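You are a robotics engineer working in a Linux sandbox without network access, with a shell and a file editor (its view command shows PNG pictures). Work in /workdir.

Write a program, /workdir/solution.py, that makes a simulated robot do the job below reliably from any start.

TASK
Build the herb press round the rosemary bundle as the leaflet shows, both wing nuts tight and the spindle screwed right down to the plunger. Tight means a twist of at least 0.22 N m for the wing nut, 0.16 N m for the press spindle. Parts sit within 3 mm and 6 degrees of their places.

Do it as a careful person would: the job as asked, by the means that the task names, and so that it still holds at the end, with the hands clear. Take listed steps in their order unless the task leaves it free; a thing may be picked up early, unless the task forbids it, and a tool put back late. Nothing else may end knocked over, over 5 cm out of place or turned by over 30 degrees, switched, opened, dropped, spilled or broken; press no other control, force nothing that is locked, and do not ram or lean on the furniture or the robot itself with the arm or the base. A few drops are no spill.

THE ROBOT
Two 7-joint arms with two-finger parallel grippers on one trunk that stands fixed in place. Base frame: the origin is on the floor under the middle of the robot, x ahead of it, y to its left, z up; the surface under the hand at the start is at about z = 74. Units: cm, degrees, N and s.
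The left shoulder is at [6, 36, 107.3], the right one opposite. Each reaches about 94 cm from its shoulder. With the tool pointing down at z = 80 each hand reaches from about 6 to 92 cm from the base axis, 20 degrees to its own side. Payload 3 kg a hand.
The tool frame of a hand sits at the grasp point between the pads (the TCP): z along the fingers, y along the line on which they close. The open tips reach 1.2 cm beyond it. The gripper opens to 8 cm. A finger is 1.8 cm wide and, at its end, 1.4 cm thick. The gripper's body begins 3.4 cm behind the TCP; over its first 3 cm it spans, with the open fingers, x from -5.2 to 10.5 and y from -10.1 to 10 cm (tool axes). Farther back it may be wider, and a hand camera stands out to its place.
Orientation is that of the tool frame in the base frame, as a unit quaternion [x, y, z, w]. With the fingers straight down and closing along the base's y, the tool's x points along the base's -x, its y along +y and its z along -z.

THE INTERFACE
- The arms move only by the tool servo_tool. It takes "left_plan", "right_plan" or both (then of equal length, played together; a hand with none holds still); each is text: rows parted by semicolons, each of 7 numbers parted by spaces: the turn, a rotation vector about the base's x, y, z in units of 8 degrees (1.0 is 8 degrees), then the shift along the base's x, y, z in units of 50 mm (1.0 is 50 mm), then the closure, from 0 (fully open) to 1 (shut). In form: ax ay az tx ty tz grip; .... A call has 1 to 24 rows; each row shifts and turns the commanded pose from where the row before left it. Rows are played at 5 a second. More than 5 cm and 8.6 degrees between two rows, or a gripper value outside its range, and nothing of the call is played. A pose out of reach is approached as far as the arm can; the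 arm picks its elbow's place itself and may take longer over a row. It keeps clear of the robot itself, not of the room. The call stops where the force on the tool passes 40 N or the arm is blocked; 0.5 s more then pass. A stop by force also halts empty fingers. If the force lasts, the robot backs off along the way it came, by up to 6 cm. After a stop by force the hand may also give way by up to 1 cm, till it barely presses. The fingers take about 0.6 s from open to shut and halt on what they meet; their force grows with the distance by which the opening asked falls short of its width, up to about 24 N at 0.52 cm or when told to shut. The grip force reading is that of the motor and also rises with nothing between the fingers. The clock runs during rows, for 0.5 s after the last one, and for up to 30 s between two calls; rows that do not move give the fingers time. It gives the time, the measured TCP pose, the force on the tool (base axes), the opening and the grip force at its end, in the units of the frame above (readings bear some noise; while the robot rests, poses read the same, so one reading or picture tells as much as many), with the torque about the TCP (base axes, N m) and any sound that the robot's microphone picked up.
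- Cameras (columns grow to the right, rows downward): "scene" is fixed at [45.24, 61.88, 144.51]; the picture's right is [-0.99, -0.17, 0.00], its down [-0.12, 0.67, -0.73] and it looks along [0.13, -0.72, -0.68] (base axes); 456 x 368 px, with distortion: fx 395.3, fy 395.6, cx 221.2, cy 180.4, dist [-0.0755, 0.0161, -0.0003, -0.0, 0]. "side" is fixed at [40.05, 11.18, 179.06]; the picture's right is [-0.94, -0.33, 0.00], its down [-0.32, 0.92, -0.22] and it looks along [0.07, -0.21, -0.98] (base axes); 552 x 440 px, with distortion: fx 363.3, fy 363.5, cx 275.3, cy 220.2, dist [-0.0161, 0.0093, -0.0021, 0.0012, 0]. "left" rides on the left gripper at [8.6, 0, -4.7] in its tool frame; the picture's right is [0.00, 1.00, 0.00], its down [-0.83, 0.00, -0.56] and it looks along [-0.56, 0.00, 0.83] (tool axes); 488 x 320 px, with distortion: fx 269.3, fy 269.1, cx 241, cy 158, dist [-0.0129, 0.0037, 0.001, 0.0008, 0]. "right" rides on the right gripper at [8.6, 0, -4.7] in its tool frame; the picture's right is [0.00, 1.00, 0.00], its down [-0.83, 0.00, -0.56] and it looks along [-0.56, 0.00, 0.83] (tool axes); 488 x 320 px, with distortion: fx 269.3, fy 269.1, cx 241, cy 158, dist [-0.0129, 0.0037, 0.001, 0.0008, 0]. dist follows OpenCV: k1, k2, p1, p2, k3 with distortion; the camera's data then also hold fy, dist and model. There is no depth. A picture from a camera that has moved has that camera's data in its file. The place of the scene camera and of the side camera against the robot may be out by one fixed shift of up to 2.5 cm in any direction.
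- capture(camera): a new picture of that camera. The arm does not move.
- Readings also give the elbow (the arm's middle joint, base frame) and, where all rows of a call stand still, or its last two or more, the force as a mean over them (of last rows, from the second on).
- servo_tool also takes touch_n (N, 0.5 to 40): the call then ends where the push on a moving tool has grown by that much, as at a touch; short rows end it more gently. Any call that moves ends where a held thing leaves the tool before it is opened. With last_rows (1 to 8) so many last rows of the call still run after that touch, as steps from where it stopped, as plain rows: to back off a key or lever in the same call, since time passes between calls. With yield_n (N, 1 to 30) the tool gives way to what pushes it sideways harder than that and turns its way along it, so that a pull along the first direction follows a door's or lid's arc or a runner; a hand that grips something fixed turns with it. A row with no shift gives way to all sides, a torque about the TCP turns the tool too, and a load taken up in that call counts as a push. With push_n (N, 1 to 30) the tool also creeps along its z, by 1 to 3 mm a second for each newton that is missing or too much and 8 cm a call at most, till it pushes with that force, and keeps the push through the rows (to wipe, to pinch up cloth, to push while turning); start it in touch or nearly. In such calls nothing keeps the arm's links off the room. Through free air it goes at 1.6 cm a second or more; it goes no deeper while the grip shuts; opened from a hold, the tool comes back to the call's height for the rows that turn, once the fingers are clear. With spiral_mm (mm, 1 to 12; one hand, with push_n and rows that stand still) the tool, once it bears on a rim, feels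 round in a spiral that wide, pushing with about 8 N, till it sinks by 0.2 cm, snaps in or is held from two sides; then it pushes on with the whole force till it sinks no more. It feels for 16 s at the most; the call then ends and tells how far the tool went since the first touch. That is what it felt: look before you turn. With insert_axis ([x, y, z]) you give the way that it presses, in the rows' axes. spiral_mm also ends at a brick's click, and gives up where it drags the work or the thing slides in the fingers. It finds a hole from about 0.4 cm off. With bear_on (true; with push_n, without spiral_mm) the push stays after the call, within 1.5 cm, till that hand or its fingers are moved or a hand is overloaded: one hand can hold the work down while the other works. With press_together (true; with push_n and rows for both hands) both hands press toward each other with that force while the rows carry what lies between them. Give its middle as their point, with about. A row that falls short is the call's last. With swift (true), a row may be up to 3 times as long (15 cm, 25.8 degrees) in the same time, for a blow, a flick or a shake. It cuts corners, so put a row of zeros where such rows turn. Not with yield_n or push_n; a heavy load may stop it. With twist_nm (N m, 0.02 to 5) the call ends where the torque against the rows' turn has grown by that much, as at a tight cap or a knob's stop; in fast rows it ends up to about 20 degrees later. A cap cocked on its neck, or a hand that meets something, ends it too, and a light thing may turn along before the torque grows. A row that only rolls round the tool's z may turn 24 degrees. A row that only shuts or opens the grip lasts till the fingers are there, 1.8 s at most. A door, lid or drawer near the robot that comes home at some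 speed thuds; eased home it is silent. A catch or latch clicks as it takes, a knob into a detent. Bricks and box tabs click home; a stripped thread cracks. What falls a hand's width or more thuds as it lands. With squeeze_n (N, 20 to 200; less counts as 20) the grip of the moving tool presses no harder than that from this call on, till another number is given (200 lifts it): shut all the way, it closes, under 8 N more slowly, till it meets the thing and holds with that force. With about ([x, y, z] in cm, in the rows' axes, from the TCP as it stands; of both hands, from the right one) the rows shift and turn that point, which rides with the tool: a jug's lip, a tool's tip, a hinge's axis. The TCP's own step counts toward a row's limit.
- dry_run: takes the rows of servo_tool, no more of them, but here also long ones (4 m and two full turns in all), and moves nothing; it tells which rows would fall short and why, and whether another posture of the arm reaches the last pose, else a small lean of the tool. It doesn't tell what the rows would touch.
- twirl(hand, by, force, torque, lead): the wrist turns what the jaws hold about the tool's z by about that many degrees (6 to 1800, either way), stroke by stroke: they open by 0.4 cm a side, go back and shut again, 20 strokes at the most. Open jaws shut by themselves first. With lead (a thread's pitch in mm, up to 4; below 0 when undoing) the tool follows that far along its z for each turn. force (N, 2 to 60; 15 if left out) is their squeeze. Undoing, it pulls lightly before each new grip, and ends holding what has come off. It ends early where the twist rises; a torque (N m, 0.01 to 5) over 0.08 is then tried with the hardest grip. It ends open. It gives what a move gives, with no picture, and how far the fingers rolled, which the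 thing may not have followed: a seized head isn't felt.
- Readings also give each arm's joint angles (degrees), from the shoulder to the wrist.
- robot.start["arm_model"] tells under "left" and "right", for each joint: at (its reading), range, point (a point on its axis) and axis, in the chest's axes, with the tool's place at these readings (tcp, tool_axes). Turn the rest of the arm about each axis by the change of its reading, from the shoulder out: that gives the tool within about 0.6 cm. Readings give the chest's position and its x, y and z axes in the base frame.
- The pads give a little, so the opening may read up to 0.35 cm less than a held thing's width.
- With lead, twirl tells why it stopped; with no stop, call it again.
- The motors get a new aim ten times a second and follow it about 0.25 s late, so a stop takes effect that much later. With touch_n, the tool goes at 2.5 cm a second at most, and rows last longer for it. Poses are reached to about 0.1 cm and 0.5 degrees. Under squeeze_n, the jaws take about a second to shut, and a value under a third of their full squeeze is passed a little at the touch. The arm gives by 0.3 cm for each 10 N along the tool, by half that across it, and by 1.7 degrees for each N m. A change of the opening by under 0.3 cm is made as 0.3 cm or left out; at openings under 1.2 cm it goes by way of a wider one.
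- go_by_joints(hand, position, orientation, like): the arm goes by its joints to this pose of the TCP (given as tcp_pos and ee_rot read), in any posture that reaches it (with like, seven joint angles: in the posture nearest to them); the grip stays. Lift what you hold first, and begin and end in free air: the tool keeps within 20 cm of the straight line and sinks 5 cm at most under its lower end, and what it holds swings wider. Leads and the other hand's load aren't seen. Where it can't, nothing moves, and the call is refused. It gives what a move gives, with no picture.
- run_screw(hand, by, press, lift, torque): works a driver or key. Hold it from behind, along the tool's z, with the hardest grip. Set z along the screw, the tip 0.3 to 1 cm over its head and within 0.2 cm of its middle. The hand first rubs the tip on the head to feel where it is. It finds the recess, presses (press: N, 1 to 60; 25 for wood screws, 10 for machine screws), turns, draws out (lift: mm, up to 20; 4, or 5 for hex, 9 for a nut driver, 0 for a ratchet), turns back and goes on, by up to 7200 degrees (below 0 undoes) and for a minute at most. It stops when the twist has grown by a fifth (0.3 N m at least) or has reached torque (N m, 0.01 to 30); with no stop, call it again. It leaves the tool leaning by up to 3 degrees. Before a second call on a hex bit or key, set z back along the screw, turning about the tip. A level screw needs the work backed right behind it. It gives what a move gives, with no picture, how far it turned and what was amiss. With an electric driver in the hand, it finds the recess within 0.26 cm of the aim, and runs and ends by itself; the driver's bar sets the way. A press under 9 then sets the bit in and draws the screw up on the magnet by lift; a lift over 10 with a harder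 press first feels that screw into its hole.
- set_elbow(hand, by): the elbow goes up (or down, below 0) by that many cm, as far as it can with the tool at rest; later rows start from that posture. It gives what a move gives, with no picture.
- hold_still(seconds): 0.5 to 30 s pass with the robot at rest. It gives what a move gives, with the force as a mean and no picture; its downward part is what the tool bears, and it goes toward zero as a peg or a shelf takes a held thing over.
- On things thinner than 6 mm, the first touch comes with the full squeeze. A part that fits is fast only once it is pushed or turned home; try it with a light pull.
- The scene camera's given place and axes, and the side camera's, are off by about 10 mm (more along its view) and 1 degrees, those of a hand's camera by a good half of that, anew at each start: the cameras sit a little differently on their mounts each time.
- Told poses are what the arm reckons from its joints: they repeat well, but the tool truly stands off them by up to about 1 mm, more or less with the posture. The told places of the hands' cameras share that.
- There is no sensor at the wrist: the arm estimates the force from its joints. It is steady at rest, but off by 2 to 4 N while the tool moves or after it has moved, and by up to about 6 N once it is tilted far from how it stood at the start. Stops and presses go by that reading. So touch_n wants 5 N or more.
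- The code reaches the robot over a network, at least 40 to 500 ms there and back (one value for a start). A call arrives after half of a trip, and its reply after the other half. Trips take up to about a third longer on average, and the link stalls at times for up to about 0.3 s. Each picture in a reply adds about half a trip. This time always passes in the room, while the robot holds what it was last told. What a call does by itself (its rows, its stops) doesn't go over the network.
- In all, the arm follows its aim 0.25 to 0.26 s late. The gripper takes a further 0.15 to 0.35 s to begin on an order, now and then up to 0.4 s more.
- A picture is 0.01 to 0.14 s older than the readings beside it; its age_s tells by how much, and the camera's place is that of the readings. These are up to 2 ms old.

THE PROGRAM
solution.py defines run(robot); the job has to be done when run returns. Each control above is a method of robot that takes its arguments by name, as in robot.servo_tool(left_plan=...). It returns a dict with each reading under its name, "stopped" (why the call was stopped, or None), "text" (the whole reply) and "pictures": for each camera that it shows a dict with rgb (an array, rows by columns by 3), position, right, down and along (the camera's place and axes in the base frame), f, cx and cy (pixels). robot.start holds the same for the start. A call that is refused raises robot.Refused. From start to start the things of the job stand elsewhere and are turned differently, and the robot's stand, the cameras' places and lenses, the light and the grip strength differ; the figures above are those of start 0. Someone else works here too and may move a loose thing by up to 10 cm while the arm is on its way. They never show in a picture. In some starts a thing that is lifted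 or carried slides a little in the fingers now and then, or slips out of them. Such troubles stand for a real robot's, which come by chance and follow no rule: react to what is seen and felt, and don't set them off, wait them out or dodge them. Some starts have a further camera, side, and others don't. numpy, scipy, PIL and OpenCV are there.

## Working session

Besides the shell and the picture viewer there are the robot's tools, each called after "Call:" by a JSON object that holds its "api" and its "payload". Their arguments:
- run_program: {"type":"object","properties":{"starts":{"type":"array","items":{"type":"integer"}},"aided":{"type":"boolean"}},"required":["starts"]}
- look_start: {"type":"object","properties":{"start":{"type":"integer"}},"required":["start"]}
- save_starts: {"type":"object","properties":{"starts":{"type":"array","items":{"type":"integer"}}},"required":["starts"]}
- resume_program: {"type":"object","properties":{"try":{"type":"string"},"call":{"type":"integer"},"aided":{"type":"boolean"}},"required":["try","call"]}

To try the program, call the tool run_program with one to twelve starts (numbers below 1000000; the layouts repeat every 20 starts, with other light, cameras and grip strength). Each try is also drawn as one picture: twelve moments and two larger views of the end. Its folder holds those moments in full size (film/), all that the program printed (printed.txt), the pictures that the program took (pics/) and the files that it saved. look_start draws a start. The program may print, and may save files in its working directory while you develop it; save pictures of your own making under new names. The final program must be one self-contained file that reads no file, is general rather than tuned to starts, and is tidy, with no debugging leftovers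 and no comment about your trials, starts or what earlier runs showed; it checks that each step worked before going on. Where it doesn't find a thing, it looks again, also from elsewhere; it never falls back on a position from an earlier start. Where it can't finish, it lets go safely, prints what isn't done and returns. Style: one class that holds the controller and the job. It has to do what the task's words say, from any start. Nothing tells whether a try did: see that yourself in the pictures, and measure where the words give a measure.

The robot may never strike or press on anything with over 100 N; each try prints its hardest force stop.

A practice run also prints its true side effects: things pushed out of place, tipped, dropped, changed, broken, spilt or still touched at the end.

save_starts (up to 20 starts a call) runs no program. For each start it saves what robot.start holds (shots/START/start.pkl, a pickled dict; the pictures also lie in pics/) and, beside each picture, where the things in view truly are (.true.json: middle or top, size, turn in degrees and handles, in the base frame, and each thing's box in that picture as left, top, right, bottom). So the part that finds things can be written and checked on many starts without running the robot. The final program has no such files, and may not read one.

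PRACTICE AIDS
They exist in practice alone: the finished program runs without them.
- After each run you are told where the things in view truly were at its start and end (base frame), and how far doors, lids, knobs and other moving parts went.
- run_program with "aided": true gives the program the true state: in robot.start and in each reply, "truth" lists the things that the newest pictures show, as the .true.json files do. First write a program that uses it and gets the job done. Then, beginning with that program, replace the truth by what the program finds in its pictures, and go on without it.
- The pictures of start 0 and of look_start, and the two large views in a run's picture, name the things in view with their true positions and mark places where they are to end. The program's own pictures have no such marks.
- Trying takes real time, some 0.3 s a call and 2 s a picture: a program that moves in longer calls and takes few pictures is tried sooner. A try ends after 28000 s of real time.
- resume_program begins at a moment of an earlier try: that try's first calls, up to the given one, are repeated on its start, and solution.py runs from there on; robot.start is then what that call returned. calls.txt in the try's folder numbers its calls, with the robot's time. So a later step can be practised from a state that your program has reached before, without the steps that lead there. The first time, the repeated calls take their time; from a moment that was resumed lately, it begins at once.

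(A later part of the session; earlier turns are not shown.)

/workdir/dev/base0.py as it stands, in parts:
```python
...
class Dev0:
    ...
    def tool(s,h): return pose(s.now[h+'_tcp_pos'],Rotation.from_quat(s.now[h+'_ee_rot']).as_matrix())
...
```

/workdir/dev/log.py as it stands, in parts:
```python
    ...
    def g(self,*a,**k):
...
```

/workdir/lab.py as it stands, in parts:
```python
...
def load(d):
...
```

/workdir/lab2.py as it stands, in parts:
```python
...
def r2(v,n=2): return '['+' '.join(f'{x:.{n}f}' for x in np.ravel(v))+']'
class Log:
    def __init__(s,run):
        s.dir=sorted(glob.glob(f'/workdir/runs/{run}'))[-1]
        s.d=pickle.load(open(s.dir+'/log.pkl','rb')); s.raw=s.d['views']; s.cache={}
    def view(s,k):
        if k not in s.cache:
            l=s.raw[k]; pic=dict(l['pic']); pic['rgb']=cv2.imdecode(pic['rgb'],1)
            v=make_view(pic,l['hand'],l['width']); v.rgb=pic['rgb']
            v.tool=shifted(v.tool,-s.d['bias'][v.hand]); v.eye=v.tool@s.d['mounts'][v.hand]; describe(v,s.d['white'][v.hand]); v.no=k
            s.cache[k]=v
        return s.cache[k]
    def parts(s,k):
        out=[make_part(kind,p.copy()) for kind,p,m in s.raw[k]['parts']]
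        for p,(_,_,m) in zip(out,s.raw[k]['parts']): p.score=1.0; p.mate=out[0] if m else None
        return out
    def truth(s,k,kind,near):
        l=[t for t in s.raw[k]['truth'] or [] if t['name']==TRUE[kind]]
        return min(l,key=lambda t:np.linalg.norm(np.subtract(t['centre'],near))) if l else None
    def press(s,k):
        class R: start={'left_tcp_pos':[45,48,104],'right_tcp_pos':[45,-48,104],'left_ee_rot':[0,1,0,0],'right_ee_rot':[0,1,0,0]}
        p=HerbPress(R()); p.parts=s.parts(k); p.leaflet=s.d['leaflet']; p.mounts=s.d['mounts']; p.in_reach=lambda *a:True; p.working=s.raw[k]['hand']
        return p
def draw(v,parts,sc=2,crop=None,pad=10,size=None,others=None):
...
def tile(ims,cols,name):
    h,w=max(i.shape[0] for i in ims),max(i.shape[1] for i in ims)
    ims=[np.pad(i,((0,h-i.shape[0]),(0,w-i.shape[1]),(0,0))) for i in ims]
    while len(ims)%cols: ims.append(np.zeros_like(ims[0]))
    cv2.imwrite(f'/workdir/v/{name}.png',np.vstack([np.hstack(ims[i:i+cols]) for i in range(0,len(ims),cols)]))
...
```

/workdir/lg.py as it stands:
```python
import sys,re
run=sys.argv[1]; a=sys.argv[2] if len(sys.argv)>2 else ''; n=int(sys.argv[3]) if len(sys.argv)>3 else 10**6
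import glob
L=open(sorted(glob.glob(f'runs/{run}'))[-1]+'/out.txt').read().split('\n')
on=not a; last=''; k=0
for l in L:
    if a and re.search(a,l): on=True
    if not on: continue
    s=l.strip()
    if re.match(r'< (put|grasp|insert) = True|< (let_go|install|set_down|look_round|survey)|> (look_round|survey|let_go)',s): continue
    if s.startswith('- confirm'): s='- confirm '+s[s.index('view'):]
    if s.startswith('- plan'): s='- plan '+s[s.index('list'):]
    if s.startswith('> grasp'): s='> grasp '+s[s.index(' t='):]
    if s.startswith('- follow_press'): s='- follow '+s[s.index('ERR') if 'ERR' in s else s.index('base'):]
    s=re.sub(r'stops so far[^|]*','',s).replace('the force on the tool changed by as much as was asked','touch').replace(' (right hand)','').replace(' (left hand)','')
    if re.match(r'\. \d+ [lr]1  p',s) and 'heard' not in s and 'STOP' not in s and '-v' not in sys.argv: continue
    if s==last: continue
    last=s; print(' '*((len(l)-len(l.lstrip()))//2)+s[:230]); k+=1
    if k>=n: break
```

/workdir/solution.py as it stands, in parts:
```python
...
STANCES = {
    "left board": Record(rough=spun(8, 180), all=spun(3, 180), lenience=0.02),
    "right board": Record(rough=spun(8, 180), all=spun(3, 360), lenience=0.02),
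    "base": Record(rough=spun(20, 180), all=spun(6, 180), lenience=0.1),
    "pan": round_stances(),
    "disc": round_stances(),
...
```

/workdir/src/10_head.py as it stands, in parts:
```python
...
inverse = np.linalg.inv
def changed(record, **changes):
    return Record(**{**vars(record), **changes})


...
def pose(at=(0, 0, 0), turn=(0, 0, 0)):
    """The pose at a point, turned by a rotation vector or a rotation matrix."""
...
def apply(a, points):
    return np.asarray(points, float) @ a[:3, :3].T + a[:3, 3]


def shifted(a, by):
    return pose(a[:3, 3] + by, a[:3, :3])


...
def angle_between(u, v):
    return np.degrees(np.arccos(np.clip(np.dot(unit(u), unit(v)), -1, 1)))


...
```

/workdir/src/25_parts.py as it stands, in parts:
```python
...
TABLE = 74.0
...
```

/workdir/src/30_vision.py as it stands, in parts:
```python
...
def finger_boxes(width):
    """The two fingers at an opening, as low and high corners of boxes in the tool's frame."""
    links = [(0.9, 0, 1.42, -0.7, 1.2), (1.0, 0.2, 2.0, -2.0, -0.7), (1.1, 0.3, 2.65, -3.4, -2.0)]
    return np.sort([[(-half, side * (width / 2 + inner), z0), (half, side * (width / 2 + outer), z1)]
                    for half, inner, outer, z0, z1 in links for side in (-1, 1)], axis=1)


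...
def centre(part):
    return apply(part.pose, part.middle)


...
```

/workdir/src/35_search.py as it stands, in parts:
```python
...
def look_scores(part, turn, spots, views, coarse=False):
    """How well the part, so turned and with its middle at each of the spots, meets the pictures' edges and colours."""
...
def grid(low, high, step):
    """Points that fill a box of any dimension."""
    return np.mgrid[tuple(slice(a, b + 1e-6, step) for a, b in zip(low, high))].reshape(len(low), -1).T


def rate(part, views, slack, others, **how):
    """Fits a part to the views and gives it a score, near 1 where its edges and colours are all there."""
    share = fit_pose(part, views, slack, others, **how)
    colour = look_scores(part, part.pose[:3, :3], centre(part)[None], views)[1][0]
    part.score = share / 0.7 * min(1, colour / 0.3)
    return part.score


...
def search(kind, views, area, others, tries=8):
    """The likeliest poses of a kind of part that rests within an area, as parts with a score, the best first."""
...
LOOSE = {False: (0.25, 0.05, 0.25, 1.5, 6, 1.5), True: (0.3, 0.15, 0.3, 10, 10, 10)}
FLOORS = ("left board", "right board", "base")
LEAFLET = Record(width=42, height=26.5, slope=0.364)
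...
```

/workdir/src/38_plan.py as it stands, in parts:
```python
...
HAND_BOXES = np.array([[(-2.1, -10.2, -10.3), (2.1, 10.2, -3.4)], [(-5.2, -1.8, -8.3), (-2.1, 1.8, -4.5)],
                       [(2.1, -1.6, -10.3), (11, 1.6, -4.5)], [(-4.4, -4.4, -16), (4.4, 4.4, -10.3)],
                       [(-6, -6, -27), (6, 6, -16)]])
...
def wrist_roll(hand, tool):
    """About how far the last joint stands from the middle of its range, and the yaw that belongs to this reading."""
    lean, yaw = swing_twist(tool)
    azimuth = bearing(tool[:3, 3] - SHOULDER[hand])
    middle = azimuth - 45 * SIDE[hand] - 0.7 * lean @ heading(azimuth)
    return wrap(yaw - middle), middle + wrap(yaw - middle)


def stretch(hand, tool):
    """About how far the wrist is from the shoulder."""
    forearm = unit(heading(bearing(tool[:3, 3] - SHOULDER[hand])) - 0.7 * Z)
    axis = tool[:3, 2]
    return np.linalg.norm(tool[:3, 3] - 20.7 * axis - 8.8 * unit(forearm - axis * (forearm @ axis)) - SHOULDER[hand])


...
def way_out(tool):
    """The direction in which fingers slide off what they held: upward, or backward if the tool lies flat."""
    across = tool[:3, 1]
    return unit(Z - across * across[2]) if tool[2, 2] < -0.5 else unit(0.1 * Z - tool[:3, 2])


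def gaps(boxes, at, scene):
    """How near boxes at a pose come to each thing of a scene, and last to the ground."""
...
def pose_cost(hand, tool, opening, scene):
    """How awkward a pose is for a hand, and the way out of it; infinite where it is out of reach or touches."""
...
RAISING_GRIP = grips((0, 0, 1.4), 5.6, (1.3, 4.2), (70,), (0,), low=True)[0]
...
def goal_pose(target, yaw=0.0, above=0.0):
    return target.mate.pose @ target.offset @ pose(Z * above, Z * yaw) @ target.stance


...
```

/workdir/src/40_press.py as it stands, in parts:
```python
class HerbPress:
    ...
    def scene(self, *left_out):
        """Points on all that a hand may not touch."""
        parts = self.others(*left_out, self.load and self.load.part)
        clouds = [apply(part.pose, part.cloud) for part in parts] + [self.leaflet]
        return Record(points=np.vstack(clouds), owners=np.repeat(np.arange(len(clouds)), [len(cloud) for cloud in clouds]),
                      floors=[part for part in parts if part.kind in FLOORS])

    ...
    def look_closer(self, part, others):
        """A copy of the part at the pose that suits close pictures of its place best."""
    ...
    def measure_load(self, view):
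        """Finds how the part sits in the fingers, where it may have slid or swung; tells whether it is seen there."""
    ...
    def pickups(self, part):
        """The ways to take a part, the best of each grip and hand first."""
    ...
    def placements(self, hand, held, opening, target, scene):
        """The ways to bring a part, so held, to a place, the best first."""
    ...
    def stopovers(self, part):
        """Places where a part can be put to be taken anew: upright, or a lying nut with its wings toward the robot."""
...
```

```bash
cd /workdir && cat >> lab2.py <<'EOF'
import re
def closer_calls(L,kind):
    """(start n, guess centre, view numbers, result line) of each look_closer."""
    lines=open(L.dir+'/out.txt').read().split('\n'); out=[]
    for i,l in enumerate(lines):
        m=re.search(r'> look_closer '+kind+r' \[(\S+) (\S+) (\S+)\].* n=(\d+)',l)
        if not m: continue
        res=next((x for x in lines[i:] if '< look_closer' in x),'')
        cnt=next((int(re.search(r'list(\d+)',x).group(1)) for x in lines[i:] if '< look_round' in x),0)
        n=int(m.group(4)); ks=[k for k,r in enumerate(L.raw) if r['n']>n][:cnt]
        if ks: out.append((n,np.array([float(m.group(j)) for j in (1,2,3)]),ks,res.strip()))
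    return out
EOF
cat > t21.py <<'EOF'
from lab2 import *
for d in sorted(glob.glob('runs/01[78]*')):
    if not os.path.exists(d+'/log.pkl'): continue
    L=Log(os.path.basename(d))
    for n,c,ks,res in closer_calls(L,'nut'):
        t=L.truth(ks[0],'nut',c)
        if t and np.linalg.norm(c-t['centre'])<2.5: print(d[5:],ks,res[res.index('tilt'):])
print(t)
EOF
python t21.py
```

```text
017_start11 [48, 49, 50] tilt 89.9 sc 1.02 ERR [-0.01 -0.04 -0.01] ttilt 90 yaw 147/148
017_start11 [62, 63, 64] tilt 0.7 sc 1.09 ERR [0.01 -0.03 0.02] ttilt 0 yaw 115/115
017_start11 [72, 73, 74] tilt 89.9 sc 0.97 ERR [-0.04 0.01 0.02] ttilt 90 yaw 166/167
017_start19 [91, 92, 93] tilt 89.1 sc 0.94 ERR [0.02 -0.04 0.01] ttilt 90 yaw -1/-2
017_start19 [102, 103, 104] tilt 0.7 sc 1.14 ERR [0.04 -0.00 -0.01] ttilt 0 yaw 147/148
017_start19 [107, 108, 109] tilt 0.5 sc 1.10 ERR [0.03 0.00 0.06] ttilt 0 yaw 147/-33
017_start19 [117, 118, 119] tilt 99.3 sc 0.39 ERR [-0.12 0.40 0.06] ttilt 90 yaw -0/-159
017_start19 [123, 124, 125] tilt 95.7 sc 0.40 ERR [-0.27 0.48 0.38] ttilt 90 yaw 19/-159
017_start2 [48, 49, 50] tilt 89.1 sc 0.92 ERR [0.06 0.03 -0.03] ttilt 90 yaw -128/-127
017_start2 [62, 63, 64] tilt 0.4 sc 1.01 ERR [0.06 -0.02 -0.02] ttilt 0 yaw 126/-55
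017_start2 [71, 72, 73] tilt 87.9 sc 0.92 ERR [0.01 0.04 -0.00] ttilt 90 yaw -130/-130
017_start2 [83, 84, 85] tilt 0.5 sc 1.07 ERR [0.06 0.04 0.04] ttilt 0 yaw 150/150
017_start4 [49, 50, 51] tilt 88.7 sc 0.89 ERR [0.08 -0.05 0.01] ttilt 90 yaw -153/-151
017_start4 [60, 61, 62] tilt 2.2 sc 0.97 ERR [0.10 -0.09 0.05] ttilt 0 yaw 132/134
017_start4 [66, 67, 68] tilt 1.0 sc 1.07 ERR [0.13 0.01 -0.00] ttilt 0 yaw 111/-69
017_start4 [78, 79, 80] tilt 6.3 sc 0.80 ERR [-0.03 -0.06 -0.11] ttilt 0 yaw 59/-120
017_start7 [72, 73, 74] tilt 90.4 sc 1.05 ERR [-0.04 -0.03 -0.00] ttilt 90 yaw 123/124
017_start7 [83, 84, 85] tilt 123.3 sc 1.02 ERR [-0.10 -0.03 0.03] ttilt 122 yaw -42/138
017_start7 [105, 106, 107] tilt 91.2 sc 1.02 ERR [-0.03 0.01 -0.01] ttilt 90 yaw 146/-34
017_start7 [120, 121, 122] tilt 0.8 sc 0.94 ERR [0.10 0.03 -0.03] ttilt 0 yaw 135/134
017_start7 [126, 127, 128] tilt 0.9 sc 1.04 ERR [0.02 -0.03 -0.03] ttilt 0 yaw 145/-35
017_start7 [131, 132, 133] tilt 0.9 sc 1.05 ERR [0.01 -0.02 -0.02] ttilt 0 yaw 143/143
018_start106 [48, 49, 50] tilt 90.7 sc 0.94 ERR [0.11 0.05 -0.03] ttilt 90 yaw -58/-58
018_start106 [58, 59, 60] tilt 90.1 sc 0.89 ERR [0.09 0.04 -0.03] ttilt 90 yaw -82/98
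018_start106 [82, 83, 84] tilt 1.4 sc 0.94 ERR [0.08 -0.06 -0.01] ttilt 0 yaw 102/101
018_start106 [85, 86, 87] tilt 86.9 sc 0.44 ERR [0.16 0.28 -1.22] ttilt 0 yaw 44/-80
018_start106 [91, 92, 93] tilt 0.9 sc 0.91 ERR [0.06 -0.03 0.01] ttilt 0 yaw 100/-80
018_start106 [97, 98, 99] tilt 0.4 sc 0.82 ERR [0.02 -0.02 0.00] ttilt 0 yaw 105/-74
018_start116 [57, 58, 59] tilt 90.3 sc 1.02 ERR [-0.04 -0.09 -0.03] ttilt 90 yaw 118/118
018_start116 [71, 72, 73] tilt 0.6 sc 0.92 ERR [0.04 -0.11 -0.03] ttilt 0 yaw 100/99
018_start116 [74, 75, 76] tilt 88.9 sc 0.44 ERR [-0.57 0.02 -0.94] ttilt 90 yaw 47/70
018_start116 [80, 81, 82] tilt 90.5 sc 0.45 ERR [-0.61 0.04 -0.89] ttilt 90 yaw 46/70
018_start116 [83, 84, 85] tilt 82.6 sc 0.60 ERR [-0.05 -0.31 0.02] ttilt 90 yaw 50/70
018_start116 [87, 88, 89] tilt 101.4 sc 0.61 ERR [-0.32 -0.21 -0.21] ttilt 90 yaw 72/70
018_start116 [101, 102, 103] tilt 0.5 sc 0.99 ERR [0.01 -0.06 -0.04] ttilt 0 yaw 88/88
{'name': 'wing nut', 'centre': [61.8, 5.4, 89.1], 'size': [4.0, 1.7, 2.2], 'yaw': 88.0, 'tilt': 0, 'foot_top_z': [88.0, 90.2]}
```

```bash
cd /workdir && cat > t22.py <<'EOF'
from lab2 import *
ims=[]
for run,ks in (('018_start106',[85,86,87]),('018_start116',[74,75,76]),('018_start116',[87,88,89]),('017_start19',[117,118,119])):
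    L=Log(run); P=L.parts(ks[0]); V=[L.view(k) for k in ks]
    c=[c for n,c,kk,res in closer_calls(L,'nut') if kk==ks][0]
    nut=min([p for p in P if p.kind=='nut'],key=lambda p:np.linalg.norm(centre(p)-c)); others=[p for p in P if p is not nut]
    t=L.truth(ks[0],'nut',c); best=None
    for flip in (0,180):
      for roll in ((0,) if t['tilt']==0 else (0,-18,18)):
        R=(pose(turn=Z*(t['yaw']+flip))@pose(turn=X*t['tilt'])@pose(turn=Z*roll))[:3,:3]
        q=changed(nut,pose=pose(np.array(t['centre'])-R@nut.middle,R)); rate(q,V,(1,1,.4,10,10,10),others)
        if best is None or q.score>best.score: best=q
    e,cc=look_scores(best,best.pose[:3,:3],centre(best)[None],V)
    print(run,ks,round(best.score,2),e,cc,r2(centre(best)-t['centre']),t, 'guess',r2(centre(nut)),round(rate(changed(nut),V,(1,1,.4,10,10,10),others),2))
    ims+=[draw(v,[best],sc=4,crop=best,pad=14,size=300,others=others) for v in V]
tile(ims,3,'a')
EOF
python t22.py
```

```text
018_start106 [85, 86, 87] 0.89 [0.08] [0.55] [0.08 -0.04 0.02] {'name': 'wing nut', 'centre': [67.5, -31.9, 75.9], 'size': [4.0, 1.7, 2.2], 'yaw': -80.0, 'tilt': 0, 'foot_top_z': [74.8, 77.0]} guess [67.70 -32.15 75.85] 0.9
018_start116 [74, 75, 76] 0.94 [0.09] [0.67] [-0.02 -0.13 0.01] {'name': 'wing nut', 'centre': [64.0, -18.3, 75.6], 'size': [4.0, 1.7, 2.2], 'yaw': 70.0, 'tilt': 90, 'foot_top_z': [74.2, 77.0]} guess [63.93 -18.30 75.60] 0.94
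018_start116 [87, 88, 89] 0.94 [0.09] [0.66] [-0.02 -0.11 -0.02] {'name': 'wing nut', 'centre': [64.0, -18.3, 75.6], 'size': [4.0, 1.7, 2.2], 'yaw': 70.0, 'tilt': 90, 'foot_top_z': [74.2, 77.0]} guess [63.95 -18.61 75.62] 0.55
017_start19 [117, 118, 119] 0.86 [0.02] [0.85] [0.01 -0.04 0.09] {'name': 'wing nut', 'centre': [62.3, -6.1, 74.8], 'size': [4.0, 1.7, 2.2], 'yaw': -159.0, 'tilt': 90, 'foot_top_z': [73.4, 76.2]} guess [54.91 -6.39 74.72] 0.15
```

View /workdir/v/a.png

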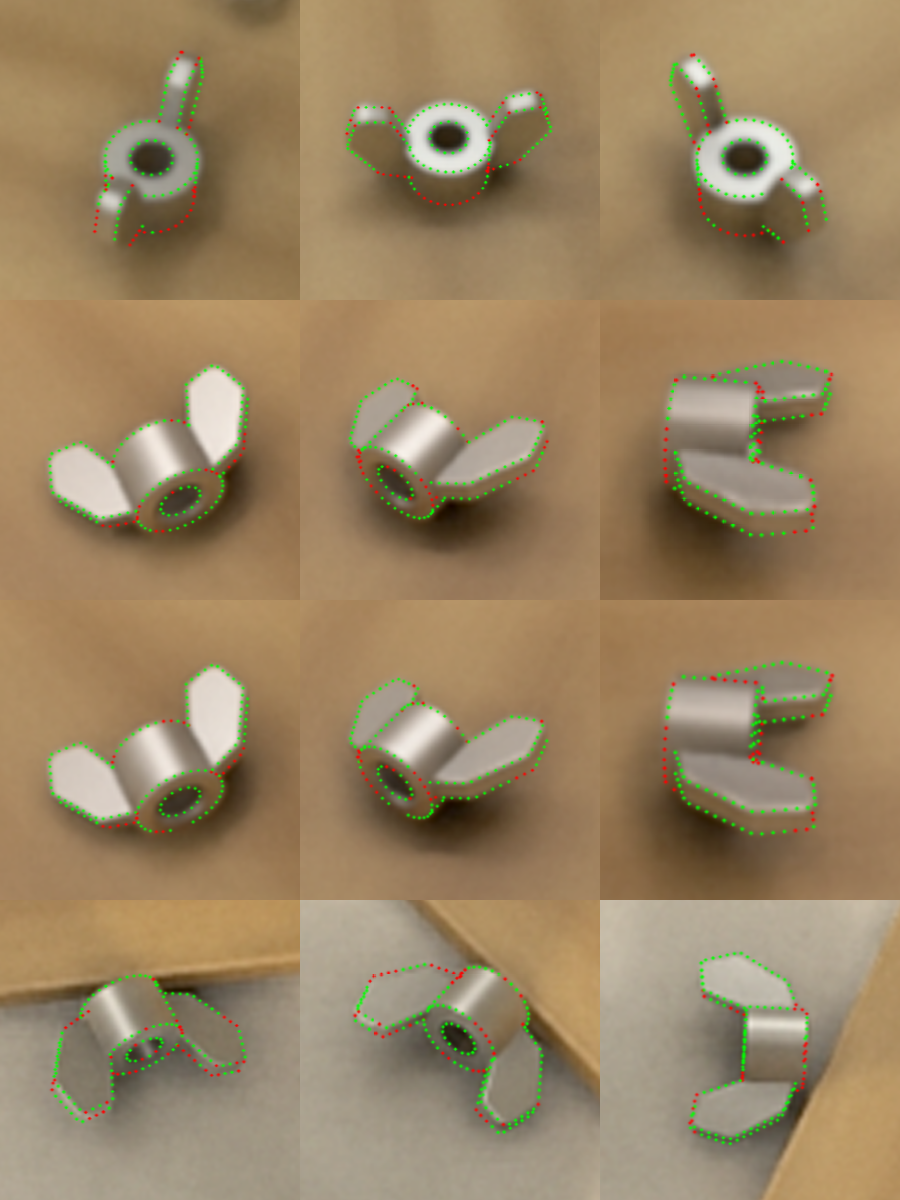

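```bash
cd /workdir && cat > t23.py <<'EOF'
from lab2 import *
import lab2
rng=np.random.default_rng(0)
kind=sys.argv[1]; cases=[]
for d in sorted(glob.glob('runs/01[678]*')):
    if not os.path.exists(d+'/log.pkl'): continue
    L=Log(os.path.basename(d))
    for n,c,ks,res in closer_calls(L,kind):
        t=L.truth(ks[0],kind,c)
        if t and np.linalg.norm(c-t['centre'])<2.5 and len(ks)>1:
            P=L.parts(ks[0]); nut=min([p for p in P if p.kind==kind],key=lambda p:np.linalg.norm(centre(p)-c))
            if 'start19' in d and ks[0]>116: pass
            cases.append((d[5:],ks,[L.view(k) for k in ks],nut,[p for p in P if p is not nut],t,np.array(t['centre'])+rng.uniform(-.8,.8,3)*[1,1,.3]))
    L.raw=None; L.d=None
print(len(cases))
def variant(part,views,others,middle,sharp,N,rest):
    pts=np.vstack([apply(p.pose,p.cloud) for p in others]); top=pts[np.linalg.norm(pts[:,:2]-middle[:2],axis=1)<2.5,2].max(initial=TABLE)
    span, step = (2.4, 0.6) if part.radius > 2.6 else (1.5, 0.5)
    spots = grid([*(middle[:2] - span), TABLE], [*(middle[:2] + span), min(top, middle[2] + 2) + 0.6], step)
    if rest: spots=spots[spots[:,2]>middle[2]-part.radius-0.6]
    vs=[changed(v,fields=[v.fields[sharp]]*2) if sharp<2 else changed(v,fields=[v.fields[0]+v.fields[1]]*2) for v in views]
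    options=[]
    for turn in STANCES[part.kind].all:
        sp=spots - Z * ((part.cloud - part.middle) @ turn[2]).min()
        e,c=look_scores(part,turn,sp,vs); m=e*(c+0.2)
        options.append((m.max(), pose(sp[m.argmax()] - turn @ part.middle, turn)))
    trials=[changed(part,pose=at) for _,at in sorted(options,key=lambda o:-o[0])[:N]]
    for q in trials: rate(q,views,(1,1,.4,10,10,10),others)
    return trials
for sharp in (1,0,2):
    t0=time.process_time(); first=[]
    for name,ks,V,part,others,t,middle in cases:
        tr=variant(part,V,others,middle,sharp,16,True)
        good=[np.linalg.norm(centre(q)-t['centre'])<0.25 and abs(angle_between(q.pose[:3,2],Z)-t['tilt'])<7 and q.score>0.68 for q in tr]
        first.append(good.index(True) if any(good) else -1)
    print(sharp,first,round((time.process_time()-t0)/len(cases),1),'s')
EOF
python t23.py nut
```

```text
36
1 [-1, 4, -1, 0, 0, 8, 10, -1, -1, 3, 3, 2, 12, 0, 0, 2, 0, 9, 2, 0, 14, 11, -1, 0, 0, -1, 3, 0, 3, 0, 13, -1, 9, -1, -1, -1] 1.0 s
0 [0, 0, 2, 0, 0, 0, 0, 9, 2, 1, 0, 0, 0, 0, 0, 0, 0, 0, 0, 0, 0, 0, 0, 0, 0, -1, 0, 0, 0, 0, 0, 0, 1, 0, 2, 0] 1.0 s
2 [0, 0, 3, 0, 0, 0, 0, -1, 13, 1, 0, 0, 0, 0, 0, 0, 0, 0, 0, 0, 0, 0, 0, 0, 0, -1, 0, 0, 0, 0, 0, 3, 2, 0, 5, 0] 1.0 s
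```

```bash
cd /workdir && cat >> t23.py <<'EOF'
EOF
sed -i 's/^for sharp in (1,0,2):/for sharp in (0,):/' t23.py && cat >> t23.py <<'EOF'
for (name,ks,V,part,others,t,middle),f in zip(cases,first):
    if f<0 or f>3:
        tr=variant(part,V,others,middle,0,16,True); print(name,ks,t,[(round(float(q.score),2),round(float(angle_between(q.pose[:3,2],Z))),round(float(np.linalg.norm(centre(q)-t['centre'])),2)) for q in tr])
EOF
python t23.py nut; python t23.py spindle
```

```text
36
0 [0, 0, 2, 0, 0, 0, 0, 9, 2, 1, 0, 0, 0, 0, 0, 0, 0, 0, 0, 0, 0, 0, 0, 0, 0, -1, 0, 0, 0, 0, 0, 0, 1, 0, 2, 0] 1.1 s
017_start19 [117, 118, 119] {'name': 'wing nut', 'centre': [62.3, -6.1, 74.8], 'size': [4.0, 1.7, 2.2], 'yaw': -159.0, 'tilt': 90, 'foot_top_z': [73.4, 76.2]} [(0.39, 82, 0.87), (0.42, 86, 0.82), (0.37, 88, 0.25), (0.57, 102, 0.22), (0.38, 85, 0.88), (0.42, 98, 0.31), (0.4, 75, 1.15), (0.36, 90, 0.22), (0.38, 119, 0.75), (0.86, 88, 0.11), (0.38, 115, 0.67), (0.37, 90, 0.75), (0.32, 90, 0.61), (0.36, 91, 0.41), (0.37, 91, 0.75), (0.23, 88, 1.98)]
018_start106 [82, 83, 84] {'name': 'wing nut', 'centre': [74.2, -9.6, 89.1], 'size': [4.0, 1.7, 2.2], 'yaw': 101.0, 'tilt': 0, 'foot_top_z': [88.0, 90.2]} [(0.57, 121, 1.24), (0.66, 6, 0.18), (0.43, 90, 1.68), (0.56, 8, 0.19), (0.67, 115, 1.72), (0.48, 91, 1.01), (0.46, 92, 1.21), (0.4, 88, 1.03), (0.51, 10, 0.13), (0.44, 77, 1.37), (0.48, 85, 1.42), (0.39, 10, 0.32), (0.51, 93, 1.58), (0.46, 77, 1.29), (0.33, 94, 1.34), (0.41, 90, 1.67)]
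5
0 [0, 0, 0, -1, 0] 2.0 s
018_start106 [116, 117, 118] {'name': 'press spindle', 'centre': [71.9, -2.3, 89.8], 'size': [4.6, 4.6, 8.2], 'yaw': 175.0, 'tilt': 0, 'foot_top_z': [85.7, 93.9]} [(0.37, 74, 4.2), (0.27, 78, 3.21), (0.31, 68, 4.05), (0.3, 82, 3.06), (0.34, 69, 4.09), (0.33, 71, 3.37), (0.3, 79, 3.55), (0.28, 80, 3.11), (0.36, 70, 2.85), (0.32, 82, 3.11), (0.27, 81, 3.75), (0.31, 74, 4.89), (0.27, 79, 3.82), (0.27, 70, 2.68), (0.31, 83, 2.98), (0.28, 77, 1.27)]
```

```bash
cd /workdir && python lg.py 018_start116 'install crossbar' 48 | cut -c1-210 | sed '/install nut/,$d'; cat > t24.py <<'EOF'
from lab2 import *
L=Log('018_start106'); p=L.press(103); s=p.part('spindle'); v=L.view(103)
ways=p.pickups(s)
for w in ways[:10]:
    sc=p.scene(); g=[gaps(finger_boxes(w.grip.opening),shifted(w.tool,k*way_out(w.tool)),sc) for k in (0,1,2,3,4,5)]
    names=[q.kind for q in p.parts]+['leaf','ground']; i=names.index('right board')
    print(w.grip.lean,w.grip.opening,r2(w.grip.tool[:3,3],1),round(w.cost,2),r2([x[i] for x in g]),r2([x[names.index('spindle')] for x in g]),r2([gaps(HAND_BOXES,shifted(w.tool,k*way_out(w.tool)),sc).min() for k in (0,3)]))
print(p.part('right board').pose,[t for t in L.raw[103]['truth'] if 'board' in t['name']])
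tile([draw(v,[s,p.part('right board')],sc=2)],1,'a')
EOF
python t24.py
```

```text
> install crossbar [49.56 -16.28 75.52] tilt 27.6 sc 1.07 ERR [-0.04 -0.08 0.02] ttilt 28 yaw 83/-97 on base [0.0 0.0 12.6] t=325.1 n=164
 - plan list12 = None
 - plan list12 = way(r [49.5 -16.3 76.1] lean 13 roll 9 str 38 glean 0 at [0.0 0.0 1.0] cost 3.0)
 > grasp  t=325.1 n=165
  - confirm view44 = True crossbar [49.56 -16.27 75.51] tilt 27.4 sc 1.07 ERR [-0.04 -0.07 0.01] ttilt 28 yaw 83/-97 rate 1.24
  . 169 r9 {'touch_n': 9} p=[49.55, -16.22, 76.02] F=[0.5, -0.3, -0.3] M=0.07 w=5.0 g=0.1 q7=7.8
  . 170 r1 {'squeeze_n': 200} p=[49.52, -16.25, 76.02] F=[-0.2, -0.4, -0.1] M=0.17 w=3.38 g=22.8 q7=8.4
 - measure_load view45 = True crossbar [48.67 -14.91 80.41] tilt 36.5 sc 1.07 ERR [0.37 1.09 -0.99] ttilt 28 yaw 77/-97 held [-0.84 -0.17 2.30] ax [-0.39 0.26 -0.88] x [-0.91 0.00 0.41] 0.57
 > set_down t=338.9 n=172
  > put on right board [-2.5 -12.0 0.8] t=338.9 n=172
  < put = False
  > put on right board [0.0 -12.0 0.8] t=338.9 n=172
  < put = False
  > put on right board [2.5 -12.0 0.8] t=338.9 n=172
   - measure_load view46 = True crossbar [52.20 -25.95 83.64] tilt 29.0 sc 1.07 ERR [-0.00 -0.05 -0.06] ttilt 27 yaw -83/97 held [0.02 -0.24 1.39] ax [-0.02 0.29 -0.96] x [-1.00 -0.00 0.02] 1.19
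   - follow ERR [-0.01 0.03 -0.05] ttilt 0 yaw 153/-27 fit 0.48
   - measure_load view47 = True crossbar [52.18 -27.12 82.60] tilt 36.5 sc 1.07 ERR [-0.02 -0.02 0.00] ttilt 35 yaw -88/93 held [0.02 -0.24 1.39] ax [-0.02 0.29 -0.96] x [-1.00 -0.00 0.02] 1.08
   - follow ERR [-0.01 0.03 -0.05] ttilt 0 yaw 153/-27 fit 0.87
   > insert right [52.29 -27.30 80.64] on right board [2.5 -12.0 0.8] [0.00 0.00 0.00] t=353.0 n=180
    . 181 r5 {'touch_n': 8} p=[52.36, -27.22, 81.31] F=[2.0, -1.4, 1.7] M=0.18 w=3.38 g=23.0 q7=79.4
     . 182 r5 {'touch_n': 6} p=[52.34, -27.25, 80.55] F=[0.6, -0.5, 1.4] M=0.18 w=3.38 g=22.7 q7=79.5
    - lower right 80.64 = None left -0.09
   - follow ERR [-0.01 0.03 -0.05] ttilt 0 yaw 153/-27 fit 0.87
   - confirm view48 = False crossbar [52.19 -27.10 79.86] tilt 36.5 sc 1.07 ERR [0.29 -1.00 4.16] ttilt 0 yaw -88/91 rate 0.26
 > find crossbar [52.19 -27.10 79.86] tilt 36.5 sc 0.00 ERR [0.29 -1.00 4.16] ttilt 0 yaw -88/91 t=361.6 n=186
  > look_closer crossbar [52.19 -27.10 79.86] tilt 36.5 sc 0.00 ERR [0.29 -1.00 4.16] ttilt 0 yaw -88/91 list13 t=361.6 n=186
   - follow ERR [0.03 0.14 -0.05] ttilt 0 yaw 153/-27 fit 0.72
  < look_closer = crossbar [51.87 -26.18 75.68] tilt 0.3 sc 1.23 ERR [-0.03 -0.08 -0.02] ttilt 0 yaw 91/91
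 < find = None crossbar [51.88 -26.18 75.67] tilt 0.0 sc 1.00 ERR [-0.02 -0.08 -0.03] ttilt 0 yaw 91/91
 - plan list8 = way(r [51.9 -26.2 76.2] lean 0 roll 33 str 40 glean 0 at [0.0 0.0 1.4] cost 0.6)
 > grasp  t=373.9 n=194
  - confirm view52 = True crossbar [51.90 -26.17 75.65] tilt 0.0 sc 1.00 ERR [-0.00 -0.07 -0.05] ttilt 0 yaw 91/91 rate 1.28
  . 198 r10 {'touch_n': 9} p=[51.94, -26.18, 76.21] F=[0.3, -1.2, 0.2] M=0.17 w=5.98 g=0.1 q7=-70.2
  . 199 r1 {'squeeze_n': 200} p=[51.92, -26.19, 76.2] F=[0.2, -1.3, 0.2] M=0.15 w=3.19 g=23.1 q7=-70.2
 - measure_load view53 = True crossbar [51.90 -26.15 81.66] tilt 0.2 sc 1.00 ERR [0.00 -0.05 -0.04] ttilt 0 yaw 91/91 held [0.00 0.00 1.40] ax [0.00 0.00 -1.00] x [-1.00 -0.00 -0.00] 0.77
 > put on base [0.0 0.0 12.6] t=390.5 n=201
  - measure_load view54 = True crossbar [68.80 1.98 92.45] tilt 0.1 sc 1.00 ERR [0.00 -0.02 -0.05] ttilt 0 yaw 153/153 held [0.00 0.00 1.40] ax [0.00 0.00 -1.00] x [-1.00 -0.00 -0.00] 1.26
  - follow ERR [0.03 0.14 -0.05] ttilt 0 yaw 153/-27 fit 0.86
  > insert right [68.83 2.04 88.00] on base [0.0 0.0 12.6] [0.00 0.00 0.00] t=397.8 n=205
   . 206 r5 {'touch_n': 8} p=[68.87, 2.09, 91.01] F=[1.5, -0.8, 0.7] M=0.12 w=3.19 g=22.5 q7=-112.2
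    . 207 r17 {'touch_n': 6} p=[68.87, 2.01, 90.2] F=[-1.0, -1.0, -1.3] M=0.14 w=3.19 g=22.8 q7=-112.1 STOP stopped in row 9: touch;
   - lower right 88.00 = None left 2.20
    . 208 r12 {'touch_n': 6} p=[68.86, 1.99, 90.18] F=[-0.4, -0.5, -1.6] M=0.14 w=3.19 g=23.0 q7=-112.1 STOP stopped in row 4: touch;
   - lower right 88.00 = None left 2.18
  < insert = False
  - measure_load view55 = True crossbar [68.82 2.00 92.39] tilt 0.1 sc 1.00 ERR [-0.08 0.00 -0.01] ttilt 0 yaw 153/153 held [0.00 0.00 1.40] ax [0.00 0.00 -1.00] x [-1.00 -0.00 -0.00] 1.26
  - follow ERR [0.03 0.14 -0.05] ttilt 0 yaw 153/-27 fit 0.87
  > insert right [68.83 2.04 88.00] on base [0.0 0.0 12.6] [0.00 0.00 0.00 0.15 0.00 0.00 -0.15 -0.00 -0.00 0.00 0.15 0.00 -0.00 -0.15 -0.00] t=410.1 n=213
90 3.6 [0.5 0.0 2.6] 3.85 [0.15 0.01 0.05 0.07 1.02 1.99] [1.34 1.36 1.73 2.40 2.66 2.99] [1.74 3.00]
90 2.2 [0.5 0.0 2.6] 3.91 [0.23 0.17 0.56 0.59 1.27 2.13] [0.64 0.68 1.20 2.01 2.43 2.78] [1.74 3.00]
-90 3.6 [-0.5 0.0 2.6] 4.04 [0.15 0.01 0.05 0.07 1.02 1.99] [1.34 1.36 1.73 2.40 2.66 2.99] [1.74 3.00]
-90 2.2 [-0.5 0.0 2.6] 4.1 [0.23 0.17 0.56 0.59 1.27 2.13] [0.64 0.68 1.20 2.01 2.43 2.78] [1.74 3.00]
90 3.0 [1.9 0.0 7.4] 4.26 [1.60 1.60 1.95 2.66 3.00 3.00] [0.25 0.70 0.86 1.65 2.59 3.00] [3.00 3.00]
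-90 3.0 [-1.9 0.0 7.4] 4.26 [1.60 1.60 1.95 2.66 3.00 3.00] [0.25 0.70 0.86 1.65 2.59 3.00] [3.00 3.00]
75 2.2 [0.5 0.0 2.7] 4.45 [0.12 0.17 0.61 0.66 1.13 2.02] [0.64 0.65 1.05 1.83 2.55 2.80] [1.42 3.00]
-75 2.2 [-0.5 0.0 2.7] 4.56 [0.12 0.17 0.61 0.66 1.13 2.02] [0.64 0.65 1.05 1.83 2.55 2.80] [1.42 3.00]
-75 2.4 [0.0 0.0 1.0] 6.91 [0.04 1.04 1.21 1.41 1.51 2.08] [0.74 0.75 1.13 1.89 2.76 3.00] [1.11 3.00]
75 2.4 [0.0 0.0 1.0] 7.08 [0.04 1.04 1.21 1.41 1.51 2.08] [0.74 0.75 1.13 1.89 2.76 3.00] [1.02 3.00]
[[  0.17   0.98   0.    70.24]
 [ -0.98   0.17  -0.   -32.21]
 [ -0.    -0.     1.    74.  ]
 [  0.     0.     0.     1.  ]] [{'name': 'parts board', 'centre': [70.1, -32.0, 76.1], 'size': [27.0, 31.0, 4.3], 'yaw': -80.0, 'tilt': 0, 'foot_top_z': [74.0, 78.3]}, {'name': 'parts board', 'centre': [69.1, 26.7, 74.4], 'size': [27.0, 31.0, 0.8], 'yaw': -89.0, 'tilt': 0, 'foot_top_z': [74.0, 74.8]}]
```

View /workdir/v/a.png

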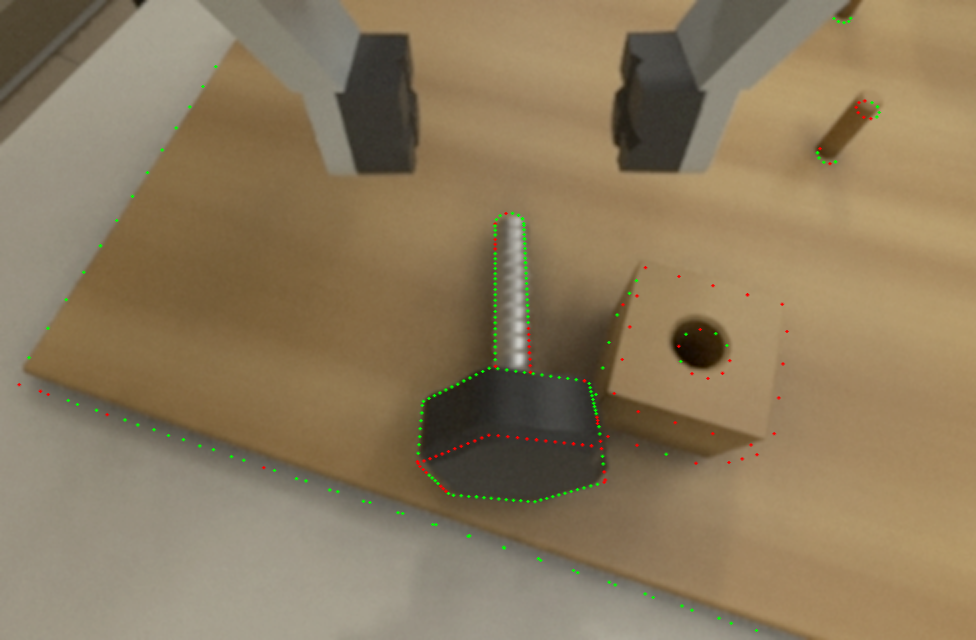

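```bash
cd /workdir && cat t16.py | head -30; cat > t25.py <<'EOF'
from lab2 import *
L=Log('018_start106')
for k in (62,66,76):
    p=L.press(k); v=L.view(k); kind,held=L.raw[k]['held']
    nut=min([q for q in p.parts if q.kind=='nut'],key=lambda q:np.linalg.norm(centre(q)[:2]-v.tool[:2,3]))
    p.load=Record(part=nut,hand='right',grip=RAISING_GRIP,held=held,taken=v.tool); p.aim['right']=v.tool
    for stage in (0,1):
        if stage: p.measure_load(v)
        t=p.stopovers(nut)[0]; sc=p.scene(); names=[q.kind for q in p.others(nut)]+['leaf','ground']
        print(k,stage,[(w.yaw,round(w.cost,1)) for w in p.placements('right',p.load.held,5.6,t,sc)])
    if k==62:
      for yaw in range(0,360,15):
        tool=goal_pose(t,yaw)@inverse(p.load.held); g=gaps(HAND_BOXES,tool,sc); f=gaps(finger_boxes(5),tool,sc)
        print(yaw,round(wrist_roll('right',tool)[0]),round(stretch('right',tool)),names[g.argmin()],round(g.min(),2),names[f.argmin()],round(f.min(),2),round(pose_cost('right',tool,5,sc),1))
EOF
python t25.py
```

```text
from lab2 import *
from collections import Counter
def why(p,part):
    scene=p.scene(); names=[q.kind for q in p.parts]+['leaflet','ground']; C=Counter()
    for hand in ('right',):
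        for grip in GRIPS[part.kind]:
            for yaw in grip.yaws:
                tool=grip_pose(part,grip,yaw,p.floors())
                roll=wrist_roll(hand,tool)[0]
                if tool[2,2]>0.1: continue
                if abs(roll)>ROLL or stretch(hand,tool)>REACH: C['reach']+=1; continue
                a=gaps(HAND_BOXES,tool,scene); b=gaps(finger_boxes(grip.opening),tool,scene)
                r=tuple(['H:'+names[i] for i in np.nonzero(a<=0.4)[0]]+['F:'+names[i] for i in np.nonzero(b<=0.02)[0]])
                C[r]+=1
    print(part.kind,r2(centre(part)),C.most_common(12))
if __name__=='__main__':
  ims=[]
  for run,kind,i in (('017_start16','spindle',0),('017_start7','spindle',0),('017_start7','nut',0)):
    L=Log(run)
    ks=[k for k,l in enumerate(L.raw) if any(kind=='crossbar' and m for kind,_,m in l['parts'])]
    k=ks[3] if len(ks)>3 else len(L.raw)-1
    p=L.press(k); part=[q for q in p.parts if q.kind==kind][i]; why(p,part)
    for kk in sorted(range(len(L.raw)),key=lambda j:np.linalg.norm(np.array(L.raw[j]['pic']['position'])-centre(part))+100*(not in_sight(L.view(j),centre(part)[None])[0]) if j<=k else 1e3)[:1]:
        ims.append(draw(L.view(kk),[part],3,crop=part,pad=60,size=450))
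  tile(ims,3,'a')
62 0 []
62 1 []
0 -40 83 leaf 1.07 right board 0.22 inf
15 -35 79 ground 1.55 right board 0.22 inf
30 -28 75 right board 0.6 right board 0.21 inf
45 -18 70 crossbar 0.49 right board 0.16 inf
60 -4 65 sleeve 0.37 right board 0.17 inf
75 12 60 crossbar 0.05 right board 0.21 inf
90 32 56 nut 0.4 right board 0.21 inf
105 55 52 nut 0.0 right board 0.5 inf
120 80 51 nut 0.0 spindle 0.0 inf
135 107 51 nut 1.04 spindle 0.0 inf
150 135 52 spindle 0.76 spindle 0.0 inf
165 163 51 spindle 0.0 spindle 0.0 inf
180 -170 51 spindle 0.0 spindle 0.16 inf
195 -144 52 spindle 0.0 right board 0.16 inf
210 -122 56 spindle 0.0 right board 0.14 inf
225 -102 60 spindle 0.0 right board 0.2 inf
240 -85 65 spindle 0.0 right board 0.19 inf
255 -72 70 spindle 0.0 right board 0.15 inf
270 -62 75 spindle 0.89 right board 0.15 inf
285 -55 79 right board 1.27 spindle 0.0 inf
300 -50 83 right board 1.21 spindle 0.0 inf
315 -47 85 right board 1.29 spindle 0.08 inf
330 -45 86 ground 1.55 right board 0.27 inf
345 -43 85 leaf 1.05 right board 0.32 inf
66 0 [(90, np.float64(2.7))]
66 1 [(90, np.float64(2.7))]
76 0 [(120, np.float64(2.4))]
76 1 [(120, np.float64(2.4))]
```

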